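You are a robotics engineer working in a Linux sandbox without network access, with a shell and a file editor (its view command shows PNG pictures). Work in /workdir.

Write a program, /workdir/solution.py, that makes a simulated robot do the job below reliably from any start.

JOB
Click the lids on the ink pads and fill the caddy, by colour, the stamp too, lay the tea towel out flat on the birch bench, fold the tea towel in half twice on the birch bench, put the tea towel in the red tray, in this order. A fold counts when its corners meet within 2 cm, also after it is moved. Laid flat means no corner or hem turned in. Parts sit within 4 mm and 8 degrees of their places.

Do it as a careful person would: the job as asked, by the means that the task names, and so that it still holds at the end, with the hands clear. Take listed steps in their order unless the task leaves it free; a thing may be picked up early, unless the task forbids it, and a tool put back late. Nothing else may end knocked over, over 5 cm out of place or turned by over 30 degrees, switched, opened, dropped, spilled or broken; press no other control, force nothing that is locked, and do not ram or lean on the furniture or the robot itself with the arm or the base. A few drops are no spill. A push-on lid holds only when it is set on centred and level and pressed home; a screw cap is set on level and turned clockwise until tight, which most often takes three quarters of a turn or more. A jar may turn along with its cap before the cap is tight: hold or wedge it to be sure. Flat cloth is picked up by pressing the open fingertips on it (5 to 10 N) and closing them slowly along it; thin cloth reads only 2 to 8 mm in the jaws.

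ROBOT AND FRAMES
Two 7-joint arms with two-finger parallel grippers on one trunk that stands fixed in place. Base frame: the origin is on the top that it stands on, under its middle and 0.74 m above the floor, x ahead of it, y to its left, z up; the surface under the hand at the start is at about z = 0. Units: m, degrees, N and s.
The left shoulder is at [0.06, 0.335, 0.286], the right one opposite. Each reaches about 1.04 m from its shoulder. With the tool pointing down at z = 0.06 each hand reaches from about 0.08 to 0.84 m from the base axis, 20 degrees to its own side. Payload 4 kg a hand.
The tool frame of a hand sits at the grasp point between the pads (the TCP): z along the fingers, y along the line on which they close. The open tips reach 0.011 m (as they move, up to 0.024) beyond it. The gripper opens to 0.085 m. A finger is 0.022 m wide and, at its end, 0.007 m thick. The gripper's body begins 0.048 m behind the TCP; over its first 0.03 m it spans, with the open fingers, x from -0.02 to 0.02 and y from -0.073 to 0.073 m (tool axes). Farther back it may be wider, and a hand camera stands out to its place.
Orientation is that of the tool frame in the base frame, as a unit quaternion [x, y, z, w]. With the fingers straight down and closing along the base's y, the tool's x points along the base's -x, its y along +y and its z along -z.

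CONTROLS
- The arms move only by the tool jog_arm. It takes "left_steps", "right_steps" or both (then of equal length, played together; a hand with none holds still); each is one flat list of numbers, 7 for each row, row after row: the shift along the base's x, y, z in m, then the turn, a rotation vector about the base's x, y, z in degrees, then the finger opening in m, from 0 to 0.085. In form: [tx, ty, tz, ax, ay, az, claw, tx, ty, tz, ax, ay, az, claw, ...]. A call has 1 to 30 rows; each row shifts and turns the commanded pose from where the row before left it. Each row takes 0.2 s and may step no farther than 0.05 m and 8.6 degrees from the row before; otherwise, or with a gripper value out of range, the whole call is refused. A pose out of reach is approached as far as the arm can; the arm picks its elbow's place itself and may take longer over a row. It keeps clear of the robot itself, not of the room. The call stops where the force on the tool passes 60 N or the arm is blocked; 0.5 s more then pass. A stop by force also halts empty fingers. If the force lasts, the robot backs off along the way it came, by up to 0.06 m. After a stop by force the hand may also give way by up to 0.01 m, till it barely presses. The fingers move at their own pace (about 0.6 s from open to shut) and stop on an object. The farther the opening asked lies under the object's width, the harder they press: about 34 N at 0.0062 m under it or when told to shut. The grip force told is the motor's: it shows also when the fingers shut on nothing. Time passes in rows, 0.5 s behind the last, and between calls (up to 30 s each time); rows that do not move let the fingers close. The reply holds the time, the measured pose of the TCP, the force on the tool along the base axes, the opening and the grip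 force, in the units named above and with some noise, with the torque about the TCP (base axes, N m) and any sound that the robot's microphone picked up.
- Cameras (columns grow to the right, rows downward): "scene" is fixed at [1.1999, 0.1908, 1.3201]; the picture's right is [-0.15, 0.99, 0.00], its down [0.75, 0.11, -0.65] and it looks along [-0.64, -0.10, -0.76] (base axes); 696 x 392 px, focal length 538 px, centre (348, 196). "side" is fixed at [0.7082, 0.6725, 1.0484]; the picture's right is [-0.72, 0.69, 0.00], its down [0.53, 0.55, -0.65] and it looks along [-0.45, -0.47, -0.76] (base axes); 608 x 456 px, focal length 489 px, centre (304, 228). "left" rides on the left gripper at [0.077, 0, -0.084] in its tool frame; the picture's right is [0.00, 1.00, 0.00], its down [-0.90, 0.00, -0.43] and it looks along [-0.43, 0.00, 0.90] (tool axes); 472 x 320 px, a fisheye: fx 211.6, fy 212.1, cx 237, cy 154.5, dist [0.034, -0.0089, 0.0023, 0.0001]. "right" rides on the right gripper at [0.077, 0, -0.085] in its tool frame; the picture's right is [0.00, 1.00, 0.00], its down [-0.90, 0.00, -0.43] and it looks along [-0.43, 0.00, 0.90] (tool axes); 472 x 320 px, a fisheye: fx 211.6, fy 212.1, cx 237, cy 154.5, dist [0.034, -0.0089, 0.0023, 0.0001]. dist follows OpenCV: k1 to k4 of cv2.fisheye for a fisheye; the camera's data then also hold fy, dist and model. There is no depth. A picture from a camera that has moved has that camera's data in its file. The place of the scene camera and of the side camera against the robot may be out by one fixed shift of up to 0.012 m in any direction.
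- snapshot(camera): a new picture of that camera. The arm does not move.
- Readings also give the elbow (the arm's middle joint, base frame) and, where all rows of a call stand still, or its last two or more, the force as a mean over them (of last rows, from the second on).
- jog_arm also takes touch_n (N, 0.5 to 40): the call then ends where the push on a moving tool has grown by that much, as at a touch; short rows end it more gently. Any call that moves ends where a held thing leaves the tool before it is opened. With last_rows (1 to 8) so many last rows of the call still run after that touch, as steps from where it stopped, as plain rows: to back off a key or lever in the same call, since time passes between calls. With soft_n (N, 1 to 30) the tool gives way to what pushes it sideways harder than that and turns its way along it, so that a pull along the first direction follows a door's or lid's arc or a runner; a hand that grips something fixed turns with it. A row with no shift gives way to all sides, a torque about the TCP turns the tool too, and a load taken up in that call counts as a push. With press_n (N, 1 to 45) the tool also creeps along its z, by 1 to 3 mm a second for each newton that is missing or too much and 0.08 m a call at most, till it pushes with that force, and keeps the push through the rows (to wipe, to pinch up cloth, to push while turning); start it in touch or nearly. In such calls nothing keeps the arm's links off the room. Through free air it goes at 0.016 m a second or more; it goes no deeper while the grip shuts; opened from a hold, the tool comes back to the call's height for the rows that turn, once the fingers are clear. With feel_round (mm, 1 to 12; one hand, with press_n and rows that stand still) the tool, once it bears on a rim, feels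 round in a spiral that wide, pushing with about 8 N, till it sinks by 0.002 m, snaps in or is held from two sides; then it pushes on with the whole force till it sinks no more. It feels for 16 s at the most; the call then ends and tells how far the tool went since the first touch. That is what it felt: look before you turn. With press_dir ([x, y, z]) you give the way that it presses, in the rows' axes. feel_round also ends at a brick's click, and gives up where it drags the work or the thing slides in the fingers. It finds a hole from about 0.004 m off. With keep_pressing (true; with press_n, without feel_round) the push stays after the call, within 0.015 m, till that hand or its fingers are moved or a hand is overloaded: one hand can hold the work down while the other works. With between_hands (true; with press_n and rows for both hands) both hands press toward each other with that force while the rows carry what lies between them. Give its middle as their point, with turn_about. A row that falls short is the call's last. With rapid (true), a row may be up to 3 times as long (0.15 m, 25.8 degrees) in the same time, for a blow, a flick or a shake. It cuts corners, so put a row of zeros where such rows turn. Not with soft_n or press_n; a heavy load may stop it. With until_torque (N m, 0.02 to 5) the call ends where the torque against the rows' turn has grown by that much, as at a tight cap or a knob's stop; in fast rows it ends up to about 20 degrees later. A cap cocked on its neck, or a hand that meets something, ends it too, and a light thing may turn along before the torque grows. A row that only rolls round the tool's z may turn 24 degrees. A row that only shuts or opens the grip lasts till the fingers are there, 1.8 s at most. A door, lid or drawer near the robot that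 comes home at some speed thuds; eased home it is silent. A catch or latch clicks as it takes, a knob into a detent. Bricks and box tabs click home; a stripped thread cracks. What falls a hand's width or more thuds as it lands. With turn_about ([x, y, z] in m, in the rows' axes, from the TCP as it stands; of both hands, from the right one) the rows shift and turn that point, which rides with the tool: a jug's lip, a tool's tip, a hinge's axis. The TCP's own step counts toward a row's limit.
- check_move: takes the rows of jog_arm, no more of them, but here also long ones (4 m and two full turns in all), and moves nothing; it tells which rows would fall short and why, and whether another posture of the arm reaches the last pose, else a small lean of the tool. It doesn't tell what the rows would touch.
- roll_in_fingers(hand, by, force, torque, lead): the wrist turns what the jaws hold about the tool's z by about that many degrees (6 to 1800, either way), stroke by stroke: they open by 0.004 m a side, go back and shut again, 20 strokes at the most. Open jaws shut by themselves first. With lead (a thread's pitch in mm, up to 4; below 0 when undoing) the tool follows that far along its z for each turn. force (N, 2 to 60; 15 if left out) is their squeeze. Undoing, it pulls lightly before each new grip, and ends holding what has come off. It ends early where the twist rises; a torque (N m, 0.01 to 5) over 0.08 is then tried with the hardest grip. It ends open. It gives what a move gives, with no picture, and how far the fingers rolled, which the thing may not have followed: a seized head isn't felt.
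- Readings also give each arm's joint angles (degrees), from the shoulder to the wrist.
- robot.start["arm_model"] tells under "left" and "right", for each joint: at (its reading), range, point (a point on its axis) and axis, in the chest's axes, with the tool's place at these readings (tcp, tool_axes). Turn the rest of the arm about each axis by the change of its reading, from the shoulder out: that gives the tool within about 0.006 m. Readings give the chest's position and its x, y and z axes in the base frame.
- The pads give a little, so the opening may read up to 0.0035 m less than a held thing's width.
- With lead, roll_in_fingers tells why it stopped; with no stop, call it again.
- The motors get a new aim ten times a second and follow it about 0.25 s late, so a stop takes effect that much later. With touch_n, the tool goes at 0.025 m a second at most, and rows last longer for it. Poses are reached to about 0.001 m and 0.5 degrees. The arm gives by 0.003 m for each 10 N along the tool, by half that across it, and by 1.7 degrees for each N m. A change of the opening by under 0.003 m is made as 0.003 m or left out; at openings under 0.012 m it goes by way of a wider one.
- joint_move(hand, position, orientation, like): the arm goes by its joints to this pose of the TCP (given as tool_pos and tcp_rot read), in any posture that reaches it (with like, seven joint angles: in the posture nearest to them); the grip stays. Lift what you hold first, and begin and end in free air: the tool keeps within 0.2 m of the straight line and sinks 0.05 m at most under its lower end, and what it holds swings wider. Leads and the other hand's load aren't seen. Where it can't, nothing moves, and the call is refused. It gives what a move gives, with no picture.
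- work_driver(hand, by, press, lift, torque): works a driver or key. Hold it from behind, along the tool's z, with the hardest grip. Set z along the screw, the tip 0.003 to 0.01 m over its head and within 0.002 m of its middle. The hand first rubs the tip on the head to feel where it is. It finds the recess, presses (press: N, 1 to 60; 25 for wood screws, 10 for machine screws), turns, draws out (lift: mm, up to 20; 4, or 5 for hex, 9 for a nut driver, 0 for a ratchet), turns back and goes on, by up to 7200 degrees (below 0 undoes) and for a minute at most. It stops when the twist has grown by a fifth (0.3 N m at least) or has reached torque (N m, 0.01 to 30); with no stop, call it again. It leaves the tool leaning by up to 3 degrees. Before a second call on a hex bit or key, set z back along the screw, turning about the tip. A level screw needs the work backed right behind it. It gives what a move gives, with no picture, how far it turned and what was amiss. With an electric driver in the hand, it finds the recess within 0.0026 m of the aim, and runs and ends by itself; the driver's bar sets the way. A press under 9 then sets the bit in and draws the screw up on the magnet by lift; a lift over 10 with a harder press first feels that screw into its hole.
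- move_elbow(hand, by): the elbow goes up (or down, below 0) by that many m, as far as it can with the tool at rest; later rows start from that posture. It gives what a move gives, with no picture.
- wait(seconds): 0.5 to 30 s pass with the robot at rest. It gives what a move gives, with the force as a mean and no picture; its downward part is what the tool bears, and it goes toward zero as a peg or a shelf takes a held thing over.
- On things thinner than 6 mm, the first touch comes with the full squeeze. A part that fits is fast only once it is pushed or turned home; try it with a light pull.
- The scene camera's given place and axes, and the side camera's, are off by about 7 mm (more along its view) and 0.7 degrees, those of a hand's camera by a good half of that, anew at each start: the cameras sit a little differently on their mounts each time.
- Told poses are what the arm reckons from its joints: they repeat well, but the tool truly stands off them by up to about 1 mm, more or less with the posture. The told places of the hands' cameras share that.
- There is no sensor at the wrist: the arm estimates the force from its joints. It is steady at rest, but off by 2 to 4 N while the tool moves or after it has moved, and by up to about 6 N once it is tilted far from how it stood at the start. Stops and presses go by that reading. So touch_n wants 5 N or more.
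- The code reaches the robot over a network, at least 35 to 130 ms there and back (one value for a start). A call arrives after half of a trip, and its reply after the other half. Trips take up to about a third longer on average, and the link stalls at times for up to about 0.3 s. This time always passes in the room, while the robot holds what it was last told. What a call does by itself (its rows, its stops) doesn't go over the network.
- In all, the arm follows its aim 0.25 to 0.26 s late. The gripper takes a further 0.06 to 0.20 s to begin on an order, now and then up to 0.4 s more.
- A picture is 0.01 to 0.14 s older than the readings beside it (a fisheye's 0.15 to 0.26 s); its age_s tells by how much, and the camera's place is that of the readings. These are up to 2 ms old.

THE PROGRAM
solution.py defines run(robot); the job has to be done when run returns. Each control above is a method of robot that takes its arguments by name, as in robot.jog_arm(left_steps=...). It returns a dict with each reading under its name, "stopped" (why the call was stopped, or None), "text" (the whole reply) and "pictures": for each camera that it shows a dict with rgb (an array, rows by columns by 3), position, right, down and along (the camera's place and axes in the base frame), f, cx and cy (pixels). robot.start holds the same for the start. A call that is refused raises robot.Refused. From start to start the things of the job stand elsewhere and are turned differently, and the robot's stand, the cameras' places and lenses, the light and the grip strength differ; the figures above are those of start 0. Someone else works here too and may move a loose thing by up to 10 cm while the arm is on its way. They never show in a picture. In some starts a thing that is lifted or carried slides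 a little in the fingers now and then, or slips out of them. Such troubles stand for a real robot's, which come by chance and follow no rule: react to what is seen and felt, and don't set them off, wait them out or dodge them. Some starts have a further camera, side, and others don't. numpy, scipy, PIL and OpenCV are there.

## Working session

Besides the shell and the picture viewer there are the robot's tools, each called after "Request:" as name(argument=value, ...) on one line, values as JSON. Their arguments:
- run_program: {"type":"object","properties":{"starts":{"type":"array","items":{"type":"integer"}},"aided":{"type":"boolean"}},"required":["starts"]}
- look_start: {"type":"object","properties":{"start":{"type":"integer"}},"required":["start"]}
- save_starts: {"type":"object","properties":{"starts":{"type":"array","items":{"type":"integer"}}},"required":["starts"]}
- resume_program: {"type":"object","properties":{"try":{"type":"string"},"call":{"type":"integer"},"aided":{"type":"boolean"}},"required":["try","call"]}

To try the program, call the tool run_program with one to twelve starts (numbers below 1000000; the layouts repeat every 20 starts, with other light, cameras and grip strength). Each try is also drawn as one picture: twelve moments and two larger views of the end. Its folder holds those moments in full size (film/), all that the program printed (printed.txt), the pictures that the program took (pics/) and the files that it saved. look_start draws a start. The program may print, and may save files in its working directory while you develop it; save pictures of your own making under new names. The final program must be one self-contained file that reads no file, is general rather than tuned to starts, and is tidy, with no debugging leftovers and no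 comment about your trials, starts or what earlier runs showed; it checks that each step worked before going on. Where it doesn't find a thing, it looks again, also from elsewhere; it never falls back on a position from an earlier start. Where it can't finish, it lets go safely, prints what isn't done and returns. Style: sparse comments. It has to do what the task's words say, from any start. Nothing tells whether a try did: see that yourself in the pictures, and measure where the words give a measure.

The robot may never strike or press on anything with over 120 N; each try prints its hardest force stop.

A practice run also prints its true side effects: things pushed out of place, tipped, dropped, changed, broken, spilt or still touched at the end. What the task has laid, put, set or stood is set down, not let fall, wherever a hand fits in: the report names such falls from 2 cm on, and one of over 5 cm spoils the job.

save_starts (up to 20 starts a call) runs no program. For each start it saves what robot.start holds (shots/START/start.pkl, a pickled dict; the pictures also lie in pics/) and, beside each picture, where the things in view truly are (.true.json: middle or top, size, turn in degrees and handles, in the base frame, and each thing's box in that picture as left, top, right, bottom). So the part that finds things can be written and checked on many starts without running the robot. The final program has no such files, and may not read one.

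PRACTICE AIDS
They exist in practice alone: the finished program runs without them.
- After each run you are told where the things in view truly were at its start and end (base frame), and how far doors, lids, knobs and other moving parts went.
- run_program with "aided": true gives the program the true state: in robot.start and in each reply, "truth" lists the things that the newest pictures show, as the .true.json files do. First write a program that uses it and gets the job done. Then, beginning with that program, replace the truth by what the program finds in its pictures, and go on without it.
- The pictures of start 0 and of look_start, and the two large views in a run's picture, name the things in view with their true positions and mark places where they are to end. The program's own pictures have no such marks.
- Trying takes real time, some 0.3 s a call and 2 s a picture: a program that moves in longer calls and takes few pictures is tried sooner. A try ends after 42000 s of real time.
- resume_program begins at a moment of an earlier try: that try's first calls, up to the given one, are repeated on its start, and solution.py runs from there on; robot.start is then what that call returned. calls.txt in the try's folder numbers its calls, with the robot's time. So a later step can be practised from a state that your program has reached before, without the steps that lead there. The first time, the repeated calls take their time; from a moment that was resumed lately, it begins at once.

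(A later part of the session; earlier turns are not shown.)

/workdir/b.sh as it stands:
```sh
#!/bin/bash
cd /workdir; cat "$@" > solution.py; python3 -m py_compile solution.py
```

```bash
cd /workdir && ./b.sh src/*.py && wc -l src/*.py solution.py && cat src/a_core.py src/b_sight.py
```

```text
   325 src/a_core.py
   323 src/b_sight.py
   118 src/c_bench.py
   388 src/d_ink.py
   118 src/e_cloth.py
   439 src/f_towel.py
    26 src/g_run.py
  1737 solution.py
  3474 total
"""Caps the ink pads, fills the caddy, then spreads, folds and trays the tea towel."""
import contextlib
import itertools

import cv2
import numpy as np
from scipy import ndimage, optimize
from scipy.spatial.transform import Rotation as Rot

HANDS = ("left", "right")
SIDE = {"left": 1.0, "right": -1.0}
OTHER = {"left": "right", "right": "left"}
OPEN = 0.085
UP = np.array([0.0, 0.0, 1.0])
SHOULDER = {h: np.array([0.06, 0.335 * SIDE[h], 0.286]) for h in HANDS}
WRIST = 0.31                # from the wrist's centre to the TCP
ARM_SPAN = (0.262, 0.72)    # from the shoulder to the wrist's centre
UPPER_ARM, FOREARM = 0.42, 0.314
WRIST_BEND = 112
TIP = 0.0235                # from the TCP to the shut fingertips
LENS = np.array([0.077, 0.0, -0.085])


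class Trouble(Exception):
    """A step did not work."""


# ---------------------------------------------------------------- geometry

def norm(v):
    return float(np.linalg.norm(v))


def unit(v):
    return np.asarray(v, float) / max(norm(v), 1e-9)


def at(xy, z):
    return np.array([xy[0], xy[1], z], float)


def heading(deg):
    return np.array([np.cos(np.radians(deg)), np.sin(np.radians(deg))])


def bearing(v):
    return float(np.degrees(np.arctan2(v[1], v[0])))


def wrap(deg, period=360.0):
    return (deg + period / 2) % period - period / 2


def down(yaw=0.0, lean=0.0):
    """Fingers down; a positive lean swings the tips toward the camera's side."""
    return Rot.from_euler("ZY", [yaw, 180.0 + lean], degrees=True)


def turned(rotvec):
    return Rot.from_rotvec(rotvec, degrees=True)


def finger_reach(gap):
    return float(np.interp(gap, [0.02, 0.037, 0.055, 0.065, 0.085], [TIP, 0.0225, 0.0194, 0.0172, 0.0106]))


def arm_vector(hand, position, rotation):
    return position - rotation.apply(UP * WRIST) - SHOULDER[hand]


def yaw_and_tilt(rotation):
    back = -rotation.apply(UP)
    tilt = unit(np.cross(UP, back)) * np.degrees(np.arccos(np.clip(back[2], -1, 1)))
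    return bearing(-(turned(-tilt) * rotation).apply([1, 0, 0])), tilt


def wrist_roll(hand, position, rotation):
    """How far the last joint is from the middle of its range."""
    return wrap(yaw_and_tilt(rotation)[0] - bearing(arm_vector(hand, position, rotation)) - SIDE[hand] * 167)


def overreach(hand, position, rotation):
    """1 if the wrist is too far from the shoulder or bent too much, -1 if too near or almost straight, else 0."""
    arm = arm_vector(hand, position, rotation)
    span, out = norm(arm), unit(arm)
    if not ARM_SPAN[0] < span < ARM_SPAN[1]:
        return np.sign(span - 0.5)
    up, along = unit(UP - out * out[2]), (UPPER_ARM ** 2 - FOREARM ** 2 + span ** 2) / (2 * span)
    forearm = unit(arm - out * along - up * np.sqrt(UPPER_ARM ** 2 - along ** 2))
    if forearm @ rotation.apply(UP) < np.cos(np.radians(WRIST_BEND)):
        return 1
    return -int(np.cross(forearm, rotation.apply(UP)) @ np.cross(up, out) < 0.2)


def reachable(hand, position, rotation):
    return not overreach(hand, position, rotation) and abs(wrist_roll(hand, position, rotation)) < 160


def eased(hand, position, rotation):
    """The pose, tilted about the fingertips as far as the arm needs to reach it."""
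    tip = position + rotation.apply(UP * TIP)
    for _ in range(60):
        way = overreach(hand, position, rotation)
        if not way:
            break
        rotation = turned(way * unit(np.cross(rotation.apply(UP), arm_vector(hand, position, rotation)))) * rotation
        position = tip - rotation.apply(UP * TIP)
    return position, rotation


def tip_pose(xy, height, rotation):
    return at(xy, height) - rotation.apply(UP * TIP), rotation


def lens_pose(xy, height, rotation):
    return at(xy, height) - rotation.apply(LENS), rotation


class View:
    """A picture with its camera model."""

    def __init__(self, pic, mount=np.zeros(6)):
        self.rgb = np.asarray(pic["rgb"], np.float32)
        self.told = np.array([pic[k] for k in ("position", "right", "down", "along")], float)
        self.f = np.array([pic["f"], pic.get("fy", pic["f"])], float)
        self.c = np.array([pic["cx"], pic["cy"]], float) - 0.5
        self.fisheye = pic.get("model") == "fisheye"
        self.dist = np.array(pic["dist"], float)[:4] if self.fisheye else np.zeros(4)
        self.clear = np.ones(self.rgb.shape[:2], bool)
        self.hand = None
        self.remount(mount)

    def remount(self, mount):
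        self.pos = self.told[0] + mount[:3] @ self.told[1:]
        self.axes = Rot.from_rotvec(mount[3:]).as_matrix() @ self.told[1:]

    def _bend(self, t):
        k, s = self.dist, t * t
        return t * (1 + s * (k[0] + s * (k[1] + s * (k[2] + s * k[3]))))

    def project(self, points):
        q = (np.asarray(points, float) - self.pos) @ self.axes.T
        if not self.fisheye:
            return q[..., :2] / np.maximum(q[..., 2:], 1e-3) * self.f + self.c
        r = np.maximum(np.hypot(q[..., 0], q[..., 1]), 1e-9)
        scale = self._bend(np.arctan2(r, q[..., 2])) / r
        return q[..., :2] * scale[..., None] * self.f + self.c

    def rays(self, pixels):
        m = (np.asarray(pixels, float) - self.c) / self.f
        r = np.maximum(np.linalg.norm(m, axis=-1, keepdims=True), 1e-9)
        t = r if self.fisheye else np.arctan(r)
        for _ in range(6 if self.fisheye else 0):
            t = t * r / self._bend(t)
        return np.concatenate([m / r * np.sin(t), np.cos(t)], -1) @ self.axes

    def on_plane(self, pixels, z):
        d = self.rays(pixels)
        return self.pos + d * (z - self.pos[2]) / np.minimum(d[..., 2:], -1e-3)

    def hide_robot(self, hand, readings):
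        """Mask the rim of the lens, this hand's fingers, the trunk and the arms."""
        self.hand = hand
        rays = self.rays(np.dstack(np.indices(self.clear.shape)[::-1]))
        hidden = (rays @ self.axes[2] < 0.48).astype(np.uint8)
        balls = [(UP * z, 0.06) for z in np.arange(0.0, 0.5, 0.05)]
        for h in HANDS:
            tcp, rot = np.array(readings[h + "_tool_pos"]), Rot.from_quat(readings[h + "_tcp_rot"])
            gap = readings[h + "_finger_gap"]
            y, z = gap / 2, finger_reach(gap)
            frames = [(0.011, y, y + 0.008, z), (0.012, y, y + 0.016, z - 0.034),
                      (0.016, y - 0.002, y + 0.031, z - 0.042), (0.021, 0.005, 0.075, -0.075), (0.021, 0.005, 0.075, -0.11)]
            blocks = [[(i * x, s * w, d) for x, *ys, d in pair for w in ys for i in (-1, 1)]
                      for pair in zip(frames, frames[1:]) for s in (-1, 1)]
            blocks.append(list(itertools.product((-0.036, 0.036), (-0.04, 0.04), (-0.066, -0.11))))
            for block in blocks:
                corners = tcp + rot.apply(block)
                if h == hand or np.all((corners - self.pos) @ self.axes[2] > 0):
                    cv2.fillConvexPoly(hidden, cv2.convexHull(np.int32(self.project(corners) + 0.5)), 1)
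            balls += [(at(SHOULDER[h], z), 0.08) for z in np.arange(0.0, 0.35, 0.05)]
            if h != hand:
                wrist, elbow = tcp - rot.apply(UP * WRIST), np.array(readings[h + "_elbow"])
                balls += [(tcp - rot.apply(UP * d), 0.03 + 0.2 * d) for d in np.linspace(0.09, WRIST, 7)]
                balls += [(tcp + rot.apply(LENS - UP * 0.015), 0.04)]
                balls += [(p, 0.085) for p in np.linspace(wrist, elbow, 8)]
        for centre, radius in balls:
            distance = max(norm(centre - self.pos), radius * 1.05)
            hidden[rays @ unit(centre - self.pos) > np.sqrt(1 - (radius / distance) ** 2)] = 1
        self.clear = cv2.dilate(hidden, np.ones((7, 7))) == 0


# ---------------------------------------------------------------- the robot

class Arms:
    """Absolute moves and pictures on top of the robot's relative rows."""

    def __init__(self, robot):
        self.robot = robot
        self.now = dict(robot.start)
        self.aim = {h: (self.pos(h), self.rot(h)) for h in HANDS}
        self.snaps = 0
        self.mount = {h: np.zeros(6) for h in HANDS}
        self.claw = {h: 0.0 if self.now[h + "_grasp_force"] > 5 else min(OPEN, self.gap(h)) for h in HANDS}

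    def pos(self, hand):
        return np.array(self.now[hand + "_tool_pos"], float)

    def rot(self, hand):
        return Rot.from_quat(self.now[hand + "_tcp_rot"])

    def gap(self, hand):
        return float(self.now[hand + "_finger_gap"])

    def force(self, hand):
        return np.array(self.now[hand + "_ft_force"], float)

    def call(self, name, **args):
        try:
            reply = getattr(self.robot, name)(**args)
        except self.robot.Refused as refusal:
            raise Trouble(f"the robot refused {name}: {refusal}") from refusal
        self.now.update(reply)
        self.snaps += sum("heard" in line and "snap" in line for line in reply["text"].splitlines())
        return reply

    def look(self, hand):
        view = View(self.call("snapshot", camera=hand)["pictures"][hand], self.mount[hand])
        view.hide_robot(hand, self.now)
        return view

    def wait(self, seconds):
        return self.call("wait", seconds=seconds)

    def rows(self, rows, **options):
        count = len(next(iter(rows.values())))
        for i in range(0, count, 30):
            steps = {h + "_steps": [float(x) for x in np.ravel(r[i:i + 30])] for h, r in rows.items()}
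            reply = self.call("jog_arm", **steps, **options)
            for h, r in rows.items():
                self._track(h, r[i:i + 30], bool(reply["stopped"]) or "press_n" in options)
            if reply["stopped"]:
                break
        return reply

    def _track(self, hand, rows, lost):
        """Follow the commanded pose, which the next rows start from."""
        p, r = self.aim[hand]
        for row in rows:
            p, r = p + row[:3], Rot.from_rotvec(row[3:6], degrees=True) * r
        miss, turn = self.pos(hand) - p, (self.rot(hand) * r.inv()).as_rotvec()
        resting = norm(rows[-1][:3]) < 0.006 and norm(rows[-1][3:6]) < 1.5
        trust = float(lost or norm(self.force(hand)) < 7 and (resting or norm(miss) > 0.005))
        self.aim[hand] = (p + trust * miss, Rot.from_rotvec(trust * turn) * r)

    def follow(self, paths, speed=0.22, spin=40.0, settle=0, **options):
        """paths: hand -> list of (position, rotation or None); the hands pass them together."""
        rows = {h: [] for h in paths}
        last = {h: self.aim[h] for h in paths}
        for poses in zip(*paths.values()):
            legs = {}
            for h, (p, r) in zip(paths, poses):
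                r = last[h][1] if r is None else r
                legs[h] = np.r_[p - last[h][0], (r * last[h][1].inv()).as_rotvec(degrees=True)]
                last[h] = (np.asarray(p, float), r)
            seconds = max(max(norm(d[:3]) / speed, norm(d[3:]) / spin) for d in legs.values())
            n = max(1, int(np.ceil(seconds / 0.2)))
            for h, d in legs.items():
                rows[h] += [np.r_[d / n, self.claw[h]]] * n
        return self.rows({h: r + [np.r_[np.zeros(6), self.claw[h]]] * settle for h, r in rows.items()}, **options)

    def go(self, paths, **options):
        """Like follow, but within the arms' reach and turning the way round that the wrists allow."""
        fine = {}
        for h, poses in paths.items():
            fine[h], (p0, r0) = [], self.aim[h]
            roll = -SIDE[h] * self.now[h + "_joint angles"][6]
            roll += wrap(wrist_roll(h, p0, r0) - roll)
            for p1, r1 in poses:
                p1, r1 = eased(h, np.asarray(p1, float), r0 if r1 is None else r1)
                (yaw0, tilt0), (yaw1, tilt1) = yaw_and_tilt(r0), yaw_and_tilt(r1)
                swing = wrist_roll(h, p1, r1) - roll
                swing += wrap(yaw1 - yaw0 - swing)
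                fine[h] += [eased(h, p0 + (p1 - p0) * s, turned(tilt0 + (tilt1 - tilt0) * s) * down(yaw0 + swing * s))
                            for s in (1 / 3, 2 / 3, 1.0)]
                p0, r0, roll = p1, r1, wrist_roll(h, p1, r1)
        reply = self.follow(fine, **options)
        for h in paths:
            self.raise_elbow(h)
            self.unwind(h)
        return reply

    def unwind(self, hand):
        """With the upper arm upright, joints 1 and 3 drift against each other; undo that while the hand is free."""
        like = list(self.now[hand + "_joint angles"])
        free = self.gap(hand) < self.claw[hand] * 1.05 + 0.0006 and self.pos(hand)[2] > 0.18
        if free and abs(like[2]) > (55 if abs(like[1]) < 15 else 95):
            like[:3] = wrap(like[0] - like[2]), like[1] * np.cos(np.radians(like[2])), 0
            with contextlib.suppress(Trouble):
                self.call("joint_move", hand=hand, position=self.pos(hand).tolist(),
                          orientation=self.rot(hand).as_quat().tolist(), like=[float(a) for a in like])
                self.aim[hand] = self.pos(hand), self.rot(hand)

    def raise_elbow(self, hand):
        """Turns of the wrist swing the elbow aside, toward the other arm too; put it back on top."""
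        arm = unit(arm_vector(hand, self.pos(hand), self.rot(hand)))
        inward, elbow = SIDE[hand] * unit(np.cross(arm, UP)), self.now[hand + "_elbow"] - SHOULDER[hand]
        aside, above = elbow @ inward, elbow @ unit(UP - arm * arm[2])
        if aside > 0.07 or aside < -0.2:
            with contextlib.suppress(Trouble):
                self.call("move_elbow", hand=hand, by=float(np.clip(np.hypot(aside, above) - above, 0.02, 0.3)))

    def move(self, hand, position, rotation=None, **options):
        return self.follow({hand: [(np.asarray(position, float), rotation)]}, **options)

    def shift(self, hand, delta, **options):
        return self.move(hand, self.aim[hand][0] + delta, **options)

    def grip(self, hands, opening, steps=1, hold=0, **options):
        rows = {}
        for h in [hands] if isinstance(hands, str) else hands:
            ramp = np.linspace(min(OPEN, max(self.gap(h), 0.0)), opening, steps + 1)[1:]
            rows[h] = [np.r_[np.zeros(6), g] for g in list(ramp) + [opening] * hold]
            self.claw[h] = opening
        return self.rows(rows, **options)



# ---------------------------------------------------------------- seeing the round parts

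COLOURS = ("red", "green", "blue", "orange")
BOARD_TOP = 0.006
CADDY_TOP = 0.02
WELL_DEPTH = 0.008
SHAPES = {  # radius and height of each ring, mm
    "pad": [(18, 0), (18, 19.5), (14.5, 20), (14.5, 25.5), (11.5, 28.5)],
    "lid": [(18.1, 0), (18.3, 12.5), (16, 13.8), (9, 15.2), (2, 16)],
    "capped": [(18, 0), (18.3, 32.5), (16, 33.8), (9, 35.2), (2, 36)],
    "stamp": [(18, 0), (18, 13), (8, 16), (8, 28), (12.1, 36), (12.1, 46), (8, 50)],
    "well": [(19.1, 0)],
}
SPOKES = np.c_[heading(np.arange(0, 360, 10)).T, np.zeros(36)]


def chroma(rgb, blur=0.8):
< truncated lines 355-356 >
...aussianBlur(rgb, (0, 0), blur) + 4.0), axis=-1)


def sample(image, pixels):
    pixels = np.float32(pixels)
    return cv2.remap(np.float32(image), pixels[..., 0], pixels[..., 1], cv2.INTER_LINEAR)


def disc(radius):
    return cv2.getStructuringElement(cv2.MORPH_ELLIPSE, (2 * radius + 1,) * 2)


def opened(mask, radius):
    return cv2.morphologyEx(np.uint8(mask), cv2.MORPH_OPEN, disc(radius)) > 0


def closed(mask, radius):
    return cv2.morphologyEx(np.uint8(mask), cv2.MORPH_CLOSE, disc(radius)) > 0


def grown(mask, radius):
    return cv2.dilate(np.uint8(mask), disc(radius)) > 0


def outlines(mask):
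    return [c[:, 0] for c in cv2.findContours(np.uint8(mask), cv2.RETR_EXTERNAL, cv2.CHAIN_APPROX_NONE)[0]]


def wood_tone(view):
    """The commonest chroma on the bench in front of the robot."""
    spots = np.dstack(np.meshgrid(np.arange(0.15, 0.5, 0.004), np.arange(-0.5, 0.5, 0.004), 0.0))
    pixels = view.project(spots)
    tones = sample(chroma(view.rgb, 1.5), pixels)[sample(view.clear, pixels) > 0.99]
    seeds = tones[::len(tones) // 200 + 1]
    near = np.linalg.norm(tones - seeds[:, None], axis=-1) < 0.045
    return np.median(tones[near[np.argmax(near.sum(1))]], axis=0)


def paints(rgb, wood):
    a, b = np.moveaxis(chroma(rgb) - wood, -1, 0)
    red = (a > 0.2) & (b < 0.25 * a - 0.22)
    orange = ~red & ((a > 0.19 + 0.42 * np.maximum(b, 0)) | (a > 0.1) & (b > 0.2 + 0.8 * a))
    return {"red": red, "orange": orange,
            "green": (a < -0.42) & (b > -0.15),
            "blue": (a < -0.22) & (b < -0.45),
            "plain": ~red & ~orange & (a - 0.45 * b > 0.04),
            "yellow": (b > 0.2) & ~orange & (a > -0.42),
            "tray": (a > 0.1) & (a - b > 0.33) & (b < 0.1),
            "board": (a < -0.185) & (a > -0.4) & (b < -0.03) & (b > -0.33)}


class Part:
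    """A turned thing; its pose is the middle of its foot and its tilt vector in radians."""

    def __init__(self, kind, colour, foot, tilt=(0.0, 0.0)):
        self.kind, self.colour = kind, colour
        self.pose = np.r_[foot, tilt].astype(float)
        self.rings = np.array(SHAPES[kind], float) / 1000
        self.height = self.rings[-1, 1]
        self.sunk = 0.0
        self.score = 0.0

    @property
    def foot(self):
        return self.pose[:3]

    @property
    def xy(self):
        return self.pose[:2]

    @property
    def tilt(self):
        return np.degrees(at(self.pose[3:], 0.0))

    @property
    def middle(self):
        return self.place(UP * self.height / 2)

    def place(self, points):
        return self.foot + points @ cv2.Rodrigues(at(self.pose[3:], 0.0))[0].T

    def silhouette(self, view):
        """Own points that lie on the outline in this view, and their normals in the picture."""
        points = np.concatenate([SPOKES * r + UP * z for r, z in self.rings if z >= self.sunk])
        eye = turned(-self.tilt).apply(view.pos - self.foot)
        levels = np.union1d(self.rings[:, 1], np.arange(0, self.height, 0.002))
        along = (levels - eye[2]) / (points[:, 2:] - eye[2])
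        crossing = np.linalg.norm(eye[:2] + along[..., None] * (points[:, None, :2] - eye[:2]), axis=-1)
        points = points[np.all(crossing > np.interp(levels, *self.rings.T[::-1]) - 1e-4, axis=1)]
        pixels = view.project(self.place(points))
        tangent = view.project(self.place(points + 0.01 * np.cross(UP, points))) - pixels
        normals = tangent[:, ::-1] * [-1, 1]
        return points, normals / np.maximum(np.linalg.norm(normals, axis=1, keepdims=True), 1e-9)


class Fallen(Part):
    """A part on its side, with its top toward that bearing, or with none, on its head."""

    def __init__(self, kind, colour, spot, toward=None):
        super().__init__(kind, colour, np.zeros(3))
        self.toward, self.ground = toward, spot[2]
        tilt = np.radians(180 if toward is None else 100 if kind == "stamp" else 90)
        self.pose[3:] = tilt * heading((toward or 0) + 90)
        self.pose[:3] = at(spot - self.middle, spot[2] + np.max(self.rings @ [np.sin(tilt), -np.cos(tilt)]))

    def silhouette(self, view):
        rings = view.project(self.place(np.array([SPOKES * r + UP * z for r, z in self.rings])))
        origin = rings.min((0, 1)) - 1
        cells = np.int32(8 * (rings - origin) + 0.5)
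        mask = np.zeros(cells.max((0, 1))[::-1] + 8, np.uint8)
        for pair in zip(cells, cells[1:]):
            cv2.fillConvexPoly(mask, cv2.convexHull(np.concatenate(pair)), 1)
        line = outlines(mask)[0] / 8 + origin
        step = len(line) // 80 + 1
        normals = (np.roll(line, -step, 0) - np.roll(line, step, 0))[::2 * step, ::-1] * [-1, 1]
        points = view.pos + view.rays(line[::2 * step]) * norm(self.middle - view.pos)
        return turned(-self.tilt).apply(points - self.foot), normals / np.linalg.norm(normals, axis=1, keepdims=True)

    def contrast(self, view, light, dark, facing=-1.0):
        """How much brighter it is along one ring than along another."""
        sides = SPOKES @ unit(turned(-self.tilt).apply(view.pos - self.middle))
        rings = np.array([SPOKES[sides >= min(facing, sides.max())] * r + UP * z for r, z in (light, dark)]) / 1000
        return -np.median(np.diff(np.log(10 + sample(view.rgb.mean(-1), view.project(self.place(rings)))), axis=0))

    def shading(self, views):
        """The outline hardly tells the ends apart; a lid's bright rim, a flat foot or the dark seam does."""
        if self.kind == "lid" and self.toward is None:
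            return min(np.median([self.contrast(v, (17, 0), (13, 0)) for v in views]) - 0.2, 0.15)
        if self.kind == "capped" and self.toward is None:
            return 0.04 if max(self.contrast(v, (6, 0), (14.5, 0)) for v in views) < 0.04 else -0.4
        if self.kind == "capped":
            return np.clip(2 * np.mean([self.contrast(v, (18, 16.7), (18, 19.3), 0.4) for v in views]), -0.1, 0.1)
        return 0.06 if self.kind == "stamp" and self.toward is not None else -0.03


def edges_along(view, pixels, normals, span, shade=0.1):
    """Where the colour outside has half given way along the normals; which are found, and which in view."""
    steps = np.arange(span + 2, -span - 2.1, -0.5)
    spots = pixels[:, None] + normals[:, None] * steps[:, None]
    beside = normals[:, None, ::-1] * [-1, 1]
    colours = np.mean([sample(view.rgb, spots + k * beside) for k in (-1, 0, 1)], axis=0)
    colours = np.log(ndimage.gaussian_filter1d(colours, 1.0, axis=1, mode="nearest") + 10)
    change = colours - colours[:, :3].mean(1, keepdims=True)
    change -= (1 - shade) * change.mean(-1, keepdims=True)
    change = np.linalg.norm(change, axis=-1)
    level = 0.5 * np.minimum(change.max(1), 0.6)
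    first = np.maximum(np.argmax(change > level[:, None], axis=1), 1)
    inner, outer = (change[np.arange(len(first)), first - k] for k in (0, 1))
    offset = steps[first] + 0.5 * (inner - level) / np.maximum(inner - outer, 1e-6)
    visible = np.all(sample(view.clear, spots) > 0.99, axis=1)
    return offset, visible & (level > 0.03) & (np.abs(offset) < span), visible


def solve(misfit, start, scale):
    """A few robust Gauss-Newton steps."""
    x = np.array(start, float)
    for _ in range(3):
        r = misfit(x)
        slope = np.array([misfit(x + d) - r for d in np.eye(len(x)) * 1e-6]).T / 1e-6
        step, weight = 0 * x, np.ones(len(r))
        for _ in range(8):
            step = np.linalg.solve(slope.T * weight @ slope + np.eye(len(x)), -slope.T * weight @ r)
            weight = 1 / (1 + ((r + slope @ step) / scale) ** 2)
        x += step
    return x, misfit(x)


def fit(views, parts, free, spans=(5, 3, 2), mount=None):
    """Pull the parts' outlines onto the edges in the views; with a mount, correct that too."""
    for span in spans:
        marks, visible, poses = [], np.zeros(len(parts)), [p.pose.copy() for p in parts]
        for (i, part), view in itertools.product(enumerate(parts), views):
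            points, normals = part.silhouette(view)
            pixels = view.project(part.place(points))
            shade = 1.0 if part.kind == "well" else 0.4 if part.sunk else 0.1
            offset, good, seen = edges_along(view, pixels, normals, span, shade)
            marks.append((i, view, points[good], normals[good], (pixels + normals * offset[:, None])[good]))
            visible[i] += seen.sum()

        def misfit(x):
            for k, part in enumerate(parts):
                part.pose[:free] = x[k * free:(k + 1) * free]
            for view in views if mount is not None else ():
                view.remount(x[-6:])
            gaps = [np.sum((v.project(parts[k].place(p)) - q) * n, 1) for k, v, p, n, q in marks]
            return np.concatenate(gaps + [(p.pose - q) * [200, 200, 200, 4, 4] for p, q in zip(parts, poses)])

        start = np.concatenate([p.pose[:free] for p in parts] + ([] if mount is None else [mount]))
        x, rest = solve(misfit, start, 0.25 * span)
        mount = None if mount is None else x[-6:]
    owner = np.concatenate([np.full(len(m[2]), m[0]) for m in marks])
    for i, part in enumerate(parts):
        part.score = float(np.sum(np.exp(-(rest[:len(owner)][owner == i] / 0.9) ** 2)) / max(visible[i], 20))
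    return mount


def blobs(view, wood, colours, sides):
    """Colour and middle pixel of each patch as large as an ink pad; in glare, orange shows only on the side."""
    found, masks = [], paints(view.rgb, wood)
    for colour in colours:
        for line in outlines(closed(opened(masks[colour], 1), 1)):
            hull = cv2.moments(cv2.convexHull(line))
            if hull["m00"] < 40 or not view.clear[line[:, 1], line[:, 0]].all() or line[:, 1].min() == 0:
                continue
            middle = np.array([hull["m10"], hull["m01"]]) / hull["m00"]
            spot = view.on_plane(middle, 0.017)
            radius = 0.018 * view.f[0] / norm(spot - view.pos)
            if sample(masks["yellow"], middle + 2 * radius * SPOKES[None, :, :2]).mean() > 0.3:
                continue
            if 0.4 < hull["m00"] / (np.pi * radius ** 2) < 2.6 and cv2.contourArea(line) > 0.5 * hull["m00"]:
                found.append((colour, middle))
            elif sides and colour == "orange" and 0.5 < cv2.minEnclosingCircle(line)[1] / radius < 1.3:
                found.append((colour, view.project(spot + at(unit((spot - view.pos)[:2]) * 0.014, 0.003))))
    return found


def sightings(views, wood, colours, centre, apart, sides=False):
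    """Patches near the centre, grouped across the views: colour, place, [(view, pixel)]."""
    groups = []
    for view in views:
        for colour, pixel in blobs(view, wood, colours, sides):
            spot = view.on_plane(pixel, 0.03 if colour == "plain" else 0.017)
            if norm(spot[:2] - centre) > 0.36:
                continue
            near = [g for g in groups if g[0] == colour and norm(g[1] - spot) < apart and g[2][-1][0] is not view]
            if near:
                near[0][2].append((view, pixel))
            else:
                groups.append((colour, spot, [(view, pixel)]))
    return groups


def rough_mount(views, wood, centre):
    groups = [g for g in sightings(views, wood, COLOURS, centre, 0.025) if len(g[2]) > 2]
    if len(groups) < 4:
        raise Trouble("too few ink pads in view to check the camera")

    def misfit(x):
        for view in views:
            view.remount(x[-6:])
        gaps = [view.project(x[3 * k:3 * k + 3]) - pixel for k, g in enumerate(groups) for view, pixel in g[2]]
        return np.r_[np.ravel(gaps), x[-6:] * 100]

    return solve(misfit, np.r_[np.ravel([g[1] for g in groups]), np.zeros(6)], 1.0)[0][-6:]


def resting_poses(board, xy):
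    """The foot heights and tilts that a part can have there: on the board, beside it or on its edge."""
    depth, across = float(board.depth(xy)), board.axes[np.argmin(board.margins(xy))]
    outward = across * np.sign((xy - board.centre) @ across)
    leaning = (0.005, np.radians(16.0) * np.cross(UP, at(outward, 0.0))[:2])
    return [(BOARD_TOP, (0, 0))] * (depth > -0.008) + [(0.0, (0, 0))] * (depth < -0.012) + [leaning] * (-0.026 < depth < 0.008)


def fallen_fits(views, kind, colour, spot):
    parts = [Fallen(kind, colour, spot)]
    for toward in range(0, 360, 45):
        part = Fallen(kind, colour, spot, toward)
        fit(views, [part], 2, (7,))
        fit(views, [part], 5, (6, 4, 3))
        parts.append(Fallen(kind, colour, at(part.middle, spot[2]), bearing(part.middle - part.foot)))
    for part in parts:
        fit(views, [part], 2)
        part.score += part.shading(views)
    return parts


def find_parts(views, wood, board, wells=None, upset=()):
    """Pads, lids and the stamp, and the wells that are empty; parts of the upset colours may have fallen over."""
    found = []
    for well in wells or ():
        empty = Part("well", well.colour, well.foot)
        full = Part("stamp" if well.colour == "plain" else "capped", well.colour, well.foot - UP * WELL_DEPTH)
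        full.sunk = WELL_DEPTH
        fit(views, [empty, full], 2, (3,))
        found.append(full if full.score > empty.score + 0.08 else empty)
        found[-1].score += 0.15
    for colour, spot, seen in sightings(views, wood, COLOURS + ("plain",), np.mean([v.pos[:2] for v in views], 0), 0.018, True):
        view, pixel = min(seen, key=lambda s: s[0].rays(s[1])[2])
        for kind in ["stamp"] if colour == "plain" else ["pad", "lid", "capped"] + ["well"] * (wells is None):
            half = SHAPES[kind][-1][1] / 2000
            poses = [(CADDY_TOP, (0, 0))] if kind == "well" else resting_poses(board, view.on_plane(pixel, half + 0.005)[:2])
            for (z, tilt), free in [(p, 2) for p in poses] + [(poses[0], 5)] * (kind != "well"):
                part = Part(kind, colour, np.zeros(3), tilt)
                part.pose[:3] = at(view.on_plane(pixel, z + half) - part.middle, z)
                fit(views, [part], 2, (5,))
                fit(views, [part], free, (4, 3, 2)[free == 2:])
                part.score -= 0.2 * (free == 5)
                if norm(part.xy - spot[:2]) < 0.03 and -0.004 < part.foot[2] < 0.035:
                    found.append(part)
            xy = view.on_plane(pixel, 0.02)[:2]
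            for z in {BOARD_TOP * (board.depth(xy) > margin) for margin in (-0.01, 0.01) if colour in upset}:
                found += fallen_fits(views, kind, colour, at(xy, z))
    parts = []
    for part in sorted(found, key=lambda p: -p.score):
        if part.score > 0.42 and all(norm(part.middle[:2] - p.middle[:2]) > 0.025 for p in parts):
            parts.append(part)
    masks = [paints(view.rgb, wood) for view in views]
    for part in parts:
        if part.kind not in ("stamp", "well") and not part.sunk:
            spots = part.middle + np.array([SPOKES * r for r in (0.005, 0.01, 0.014)])
            part.colour = max(COLOURS, key=lambda c: sum(sample(m[c] & v.clear, v.project(spots)).sum() for m, v in zip(masks, views)))
    return parts
```

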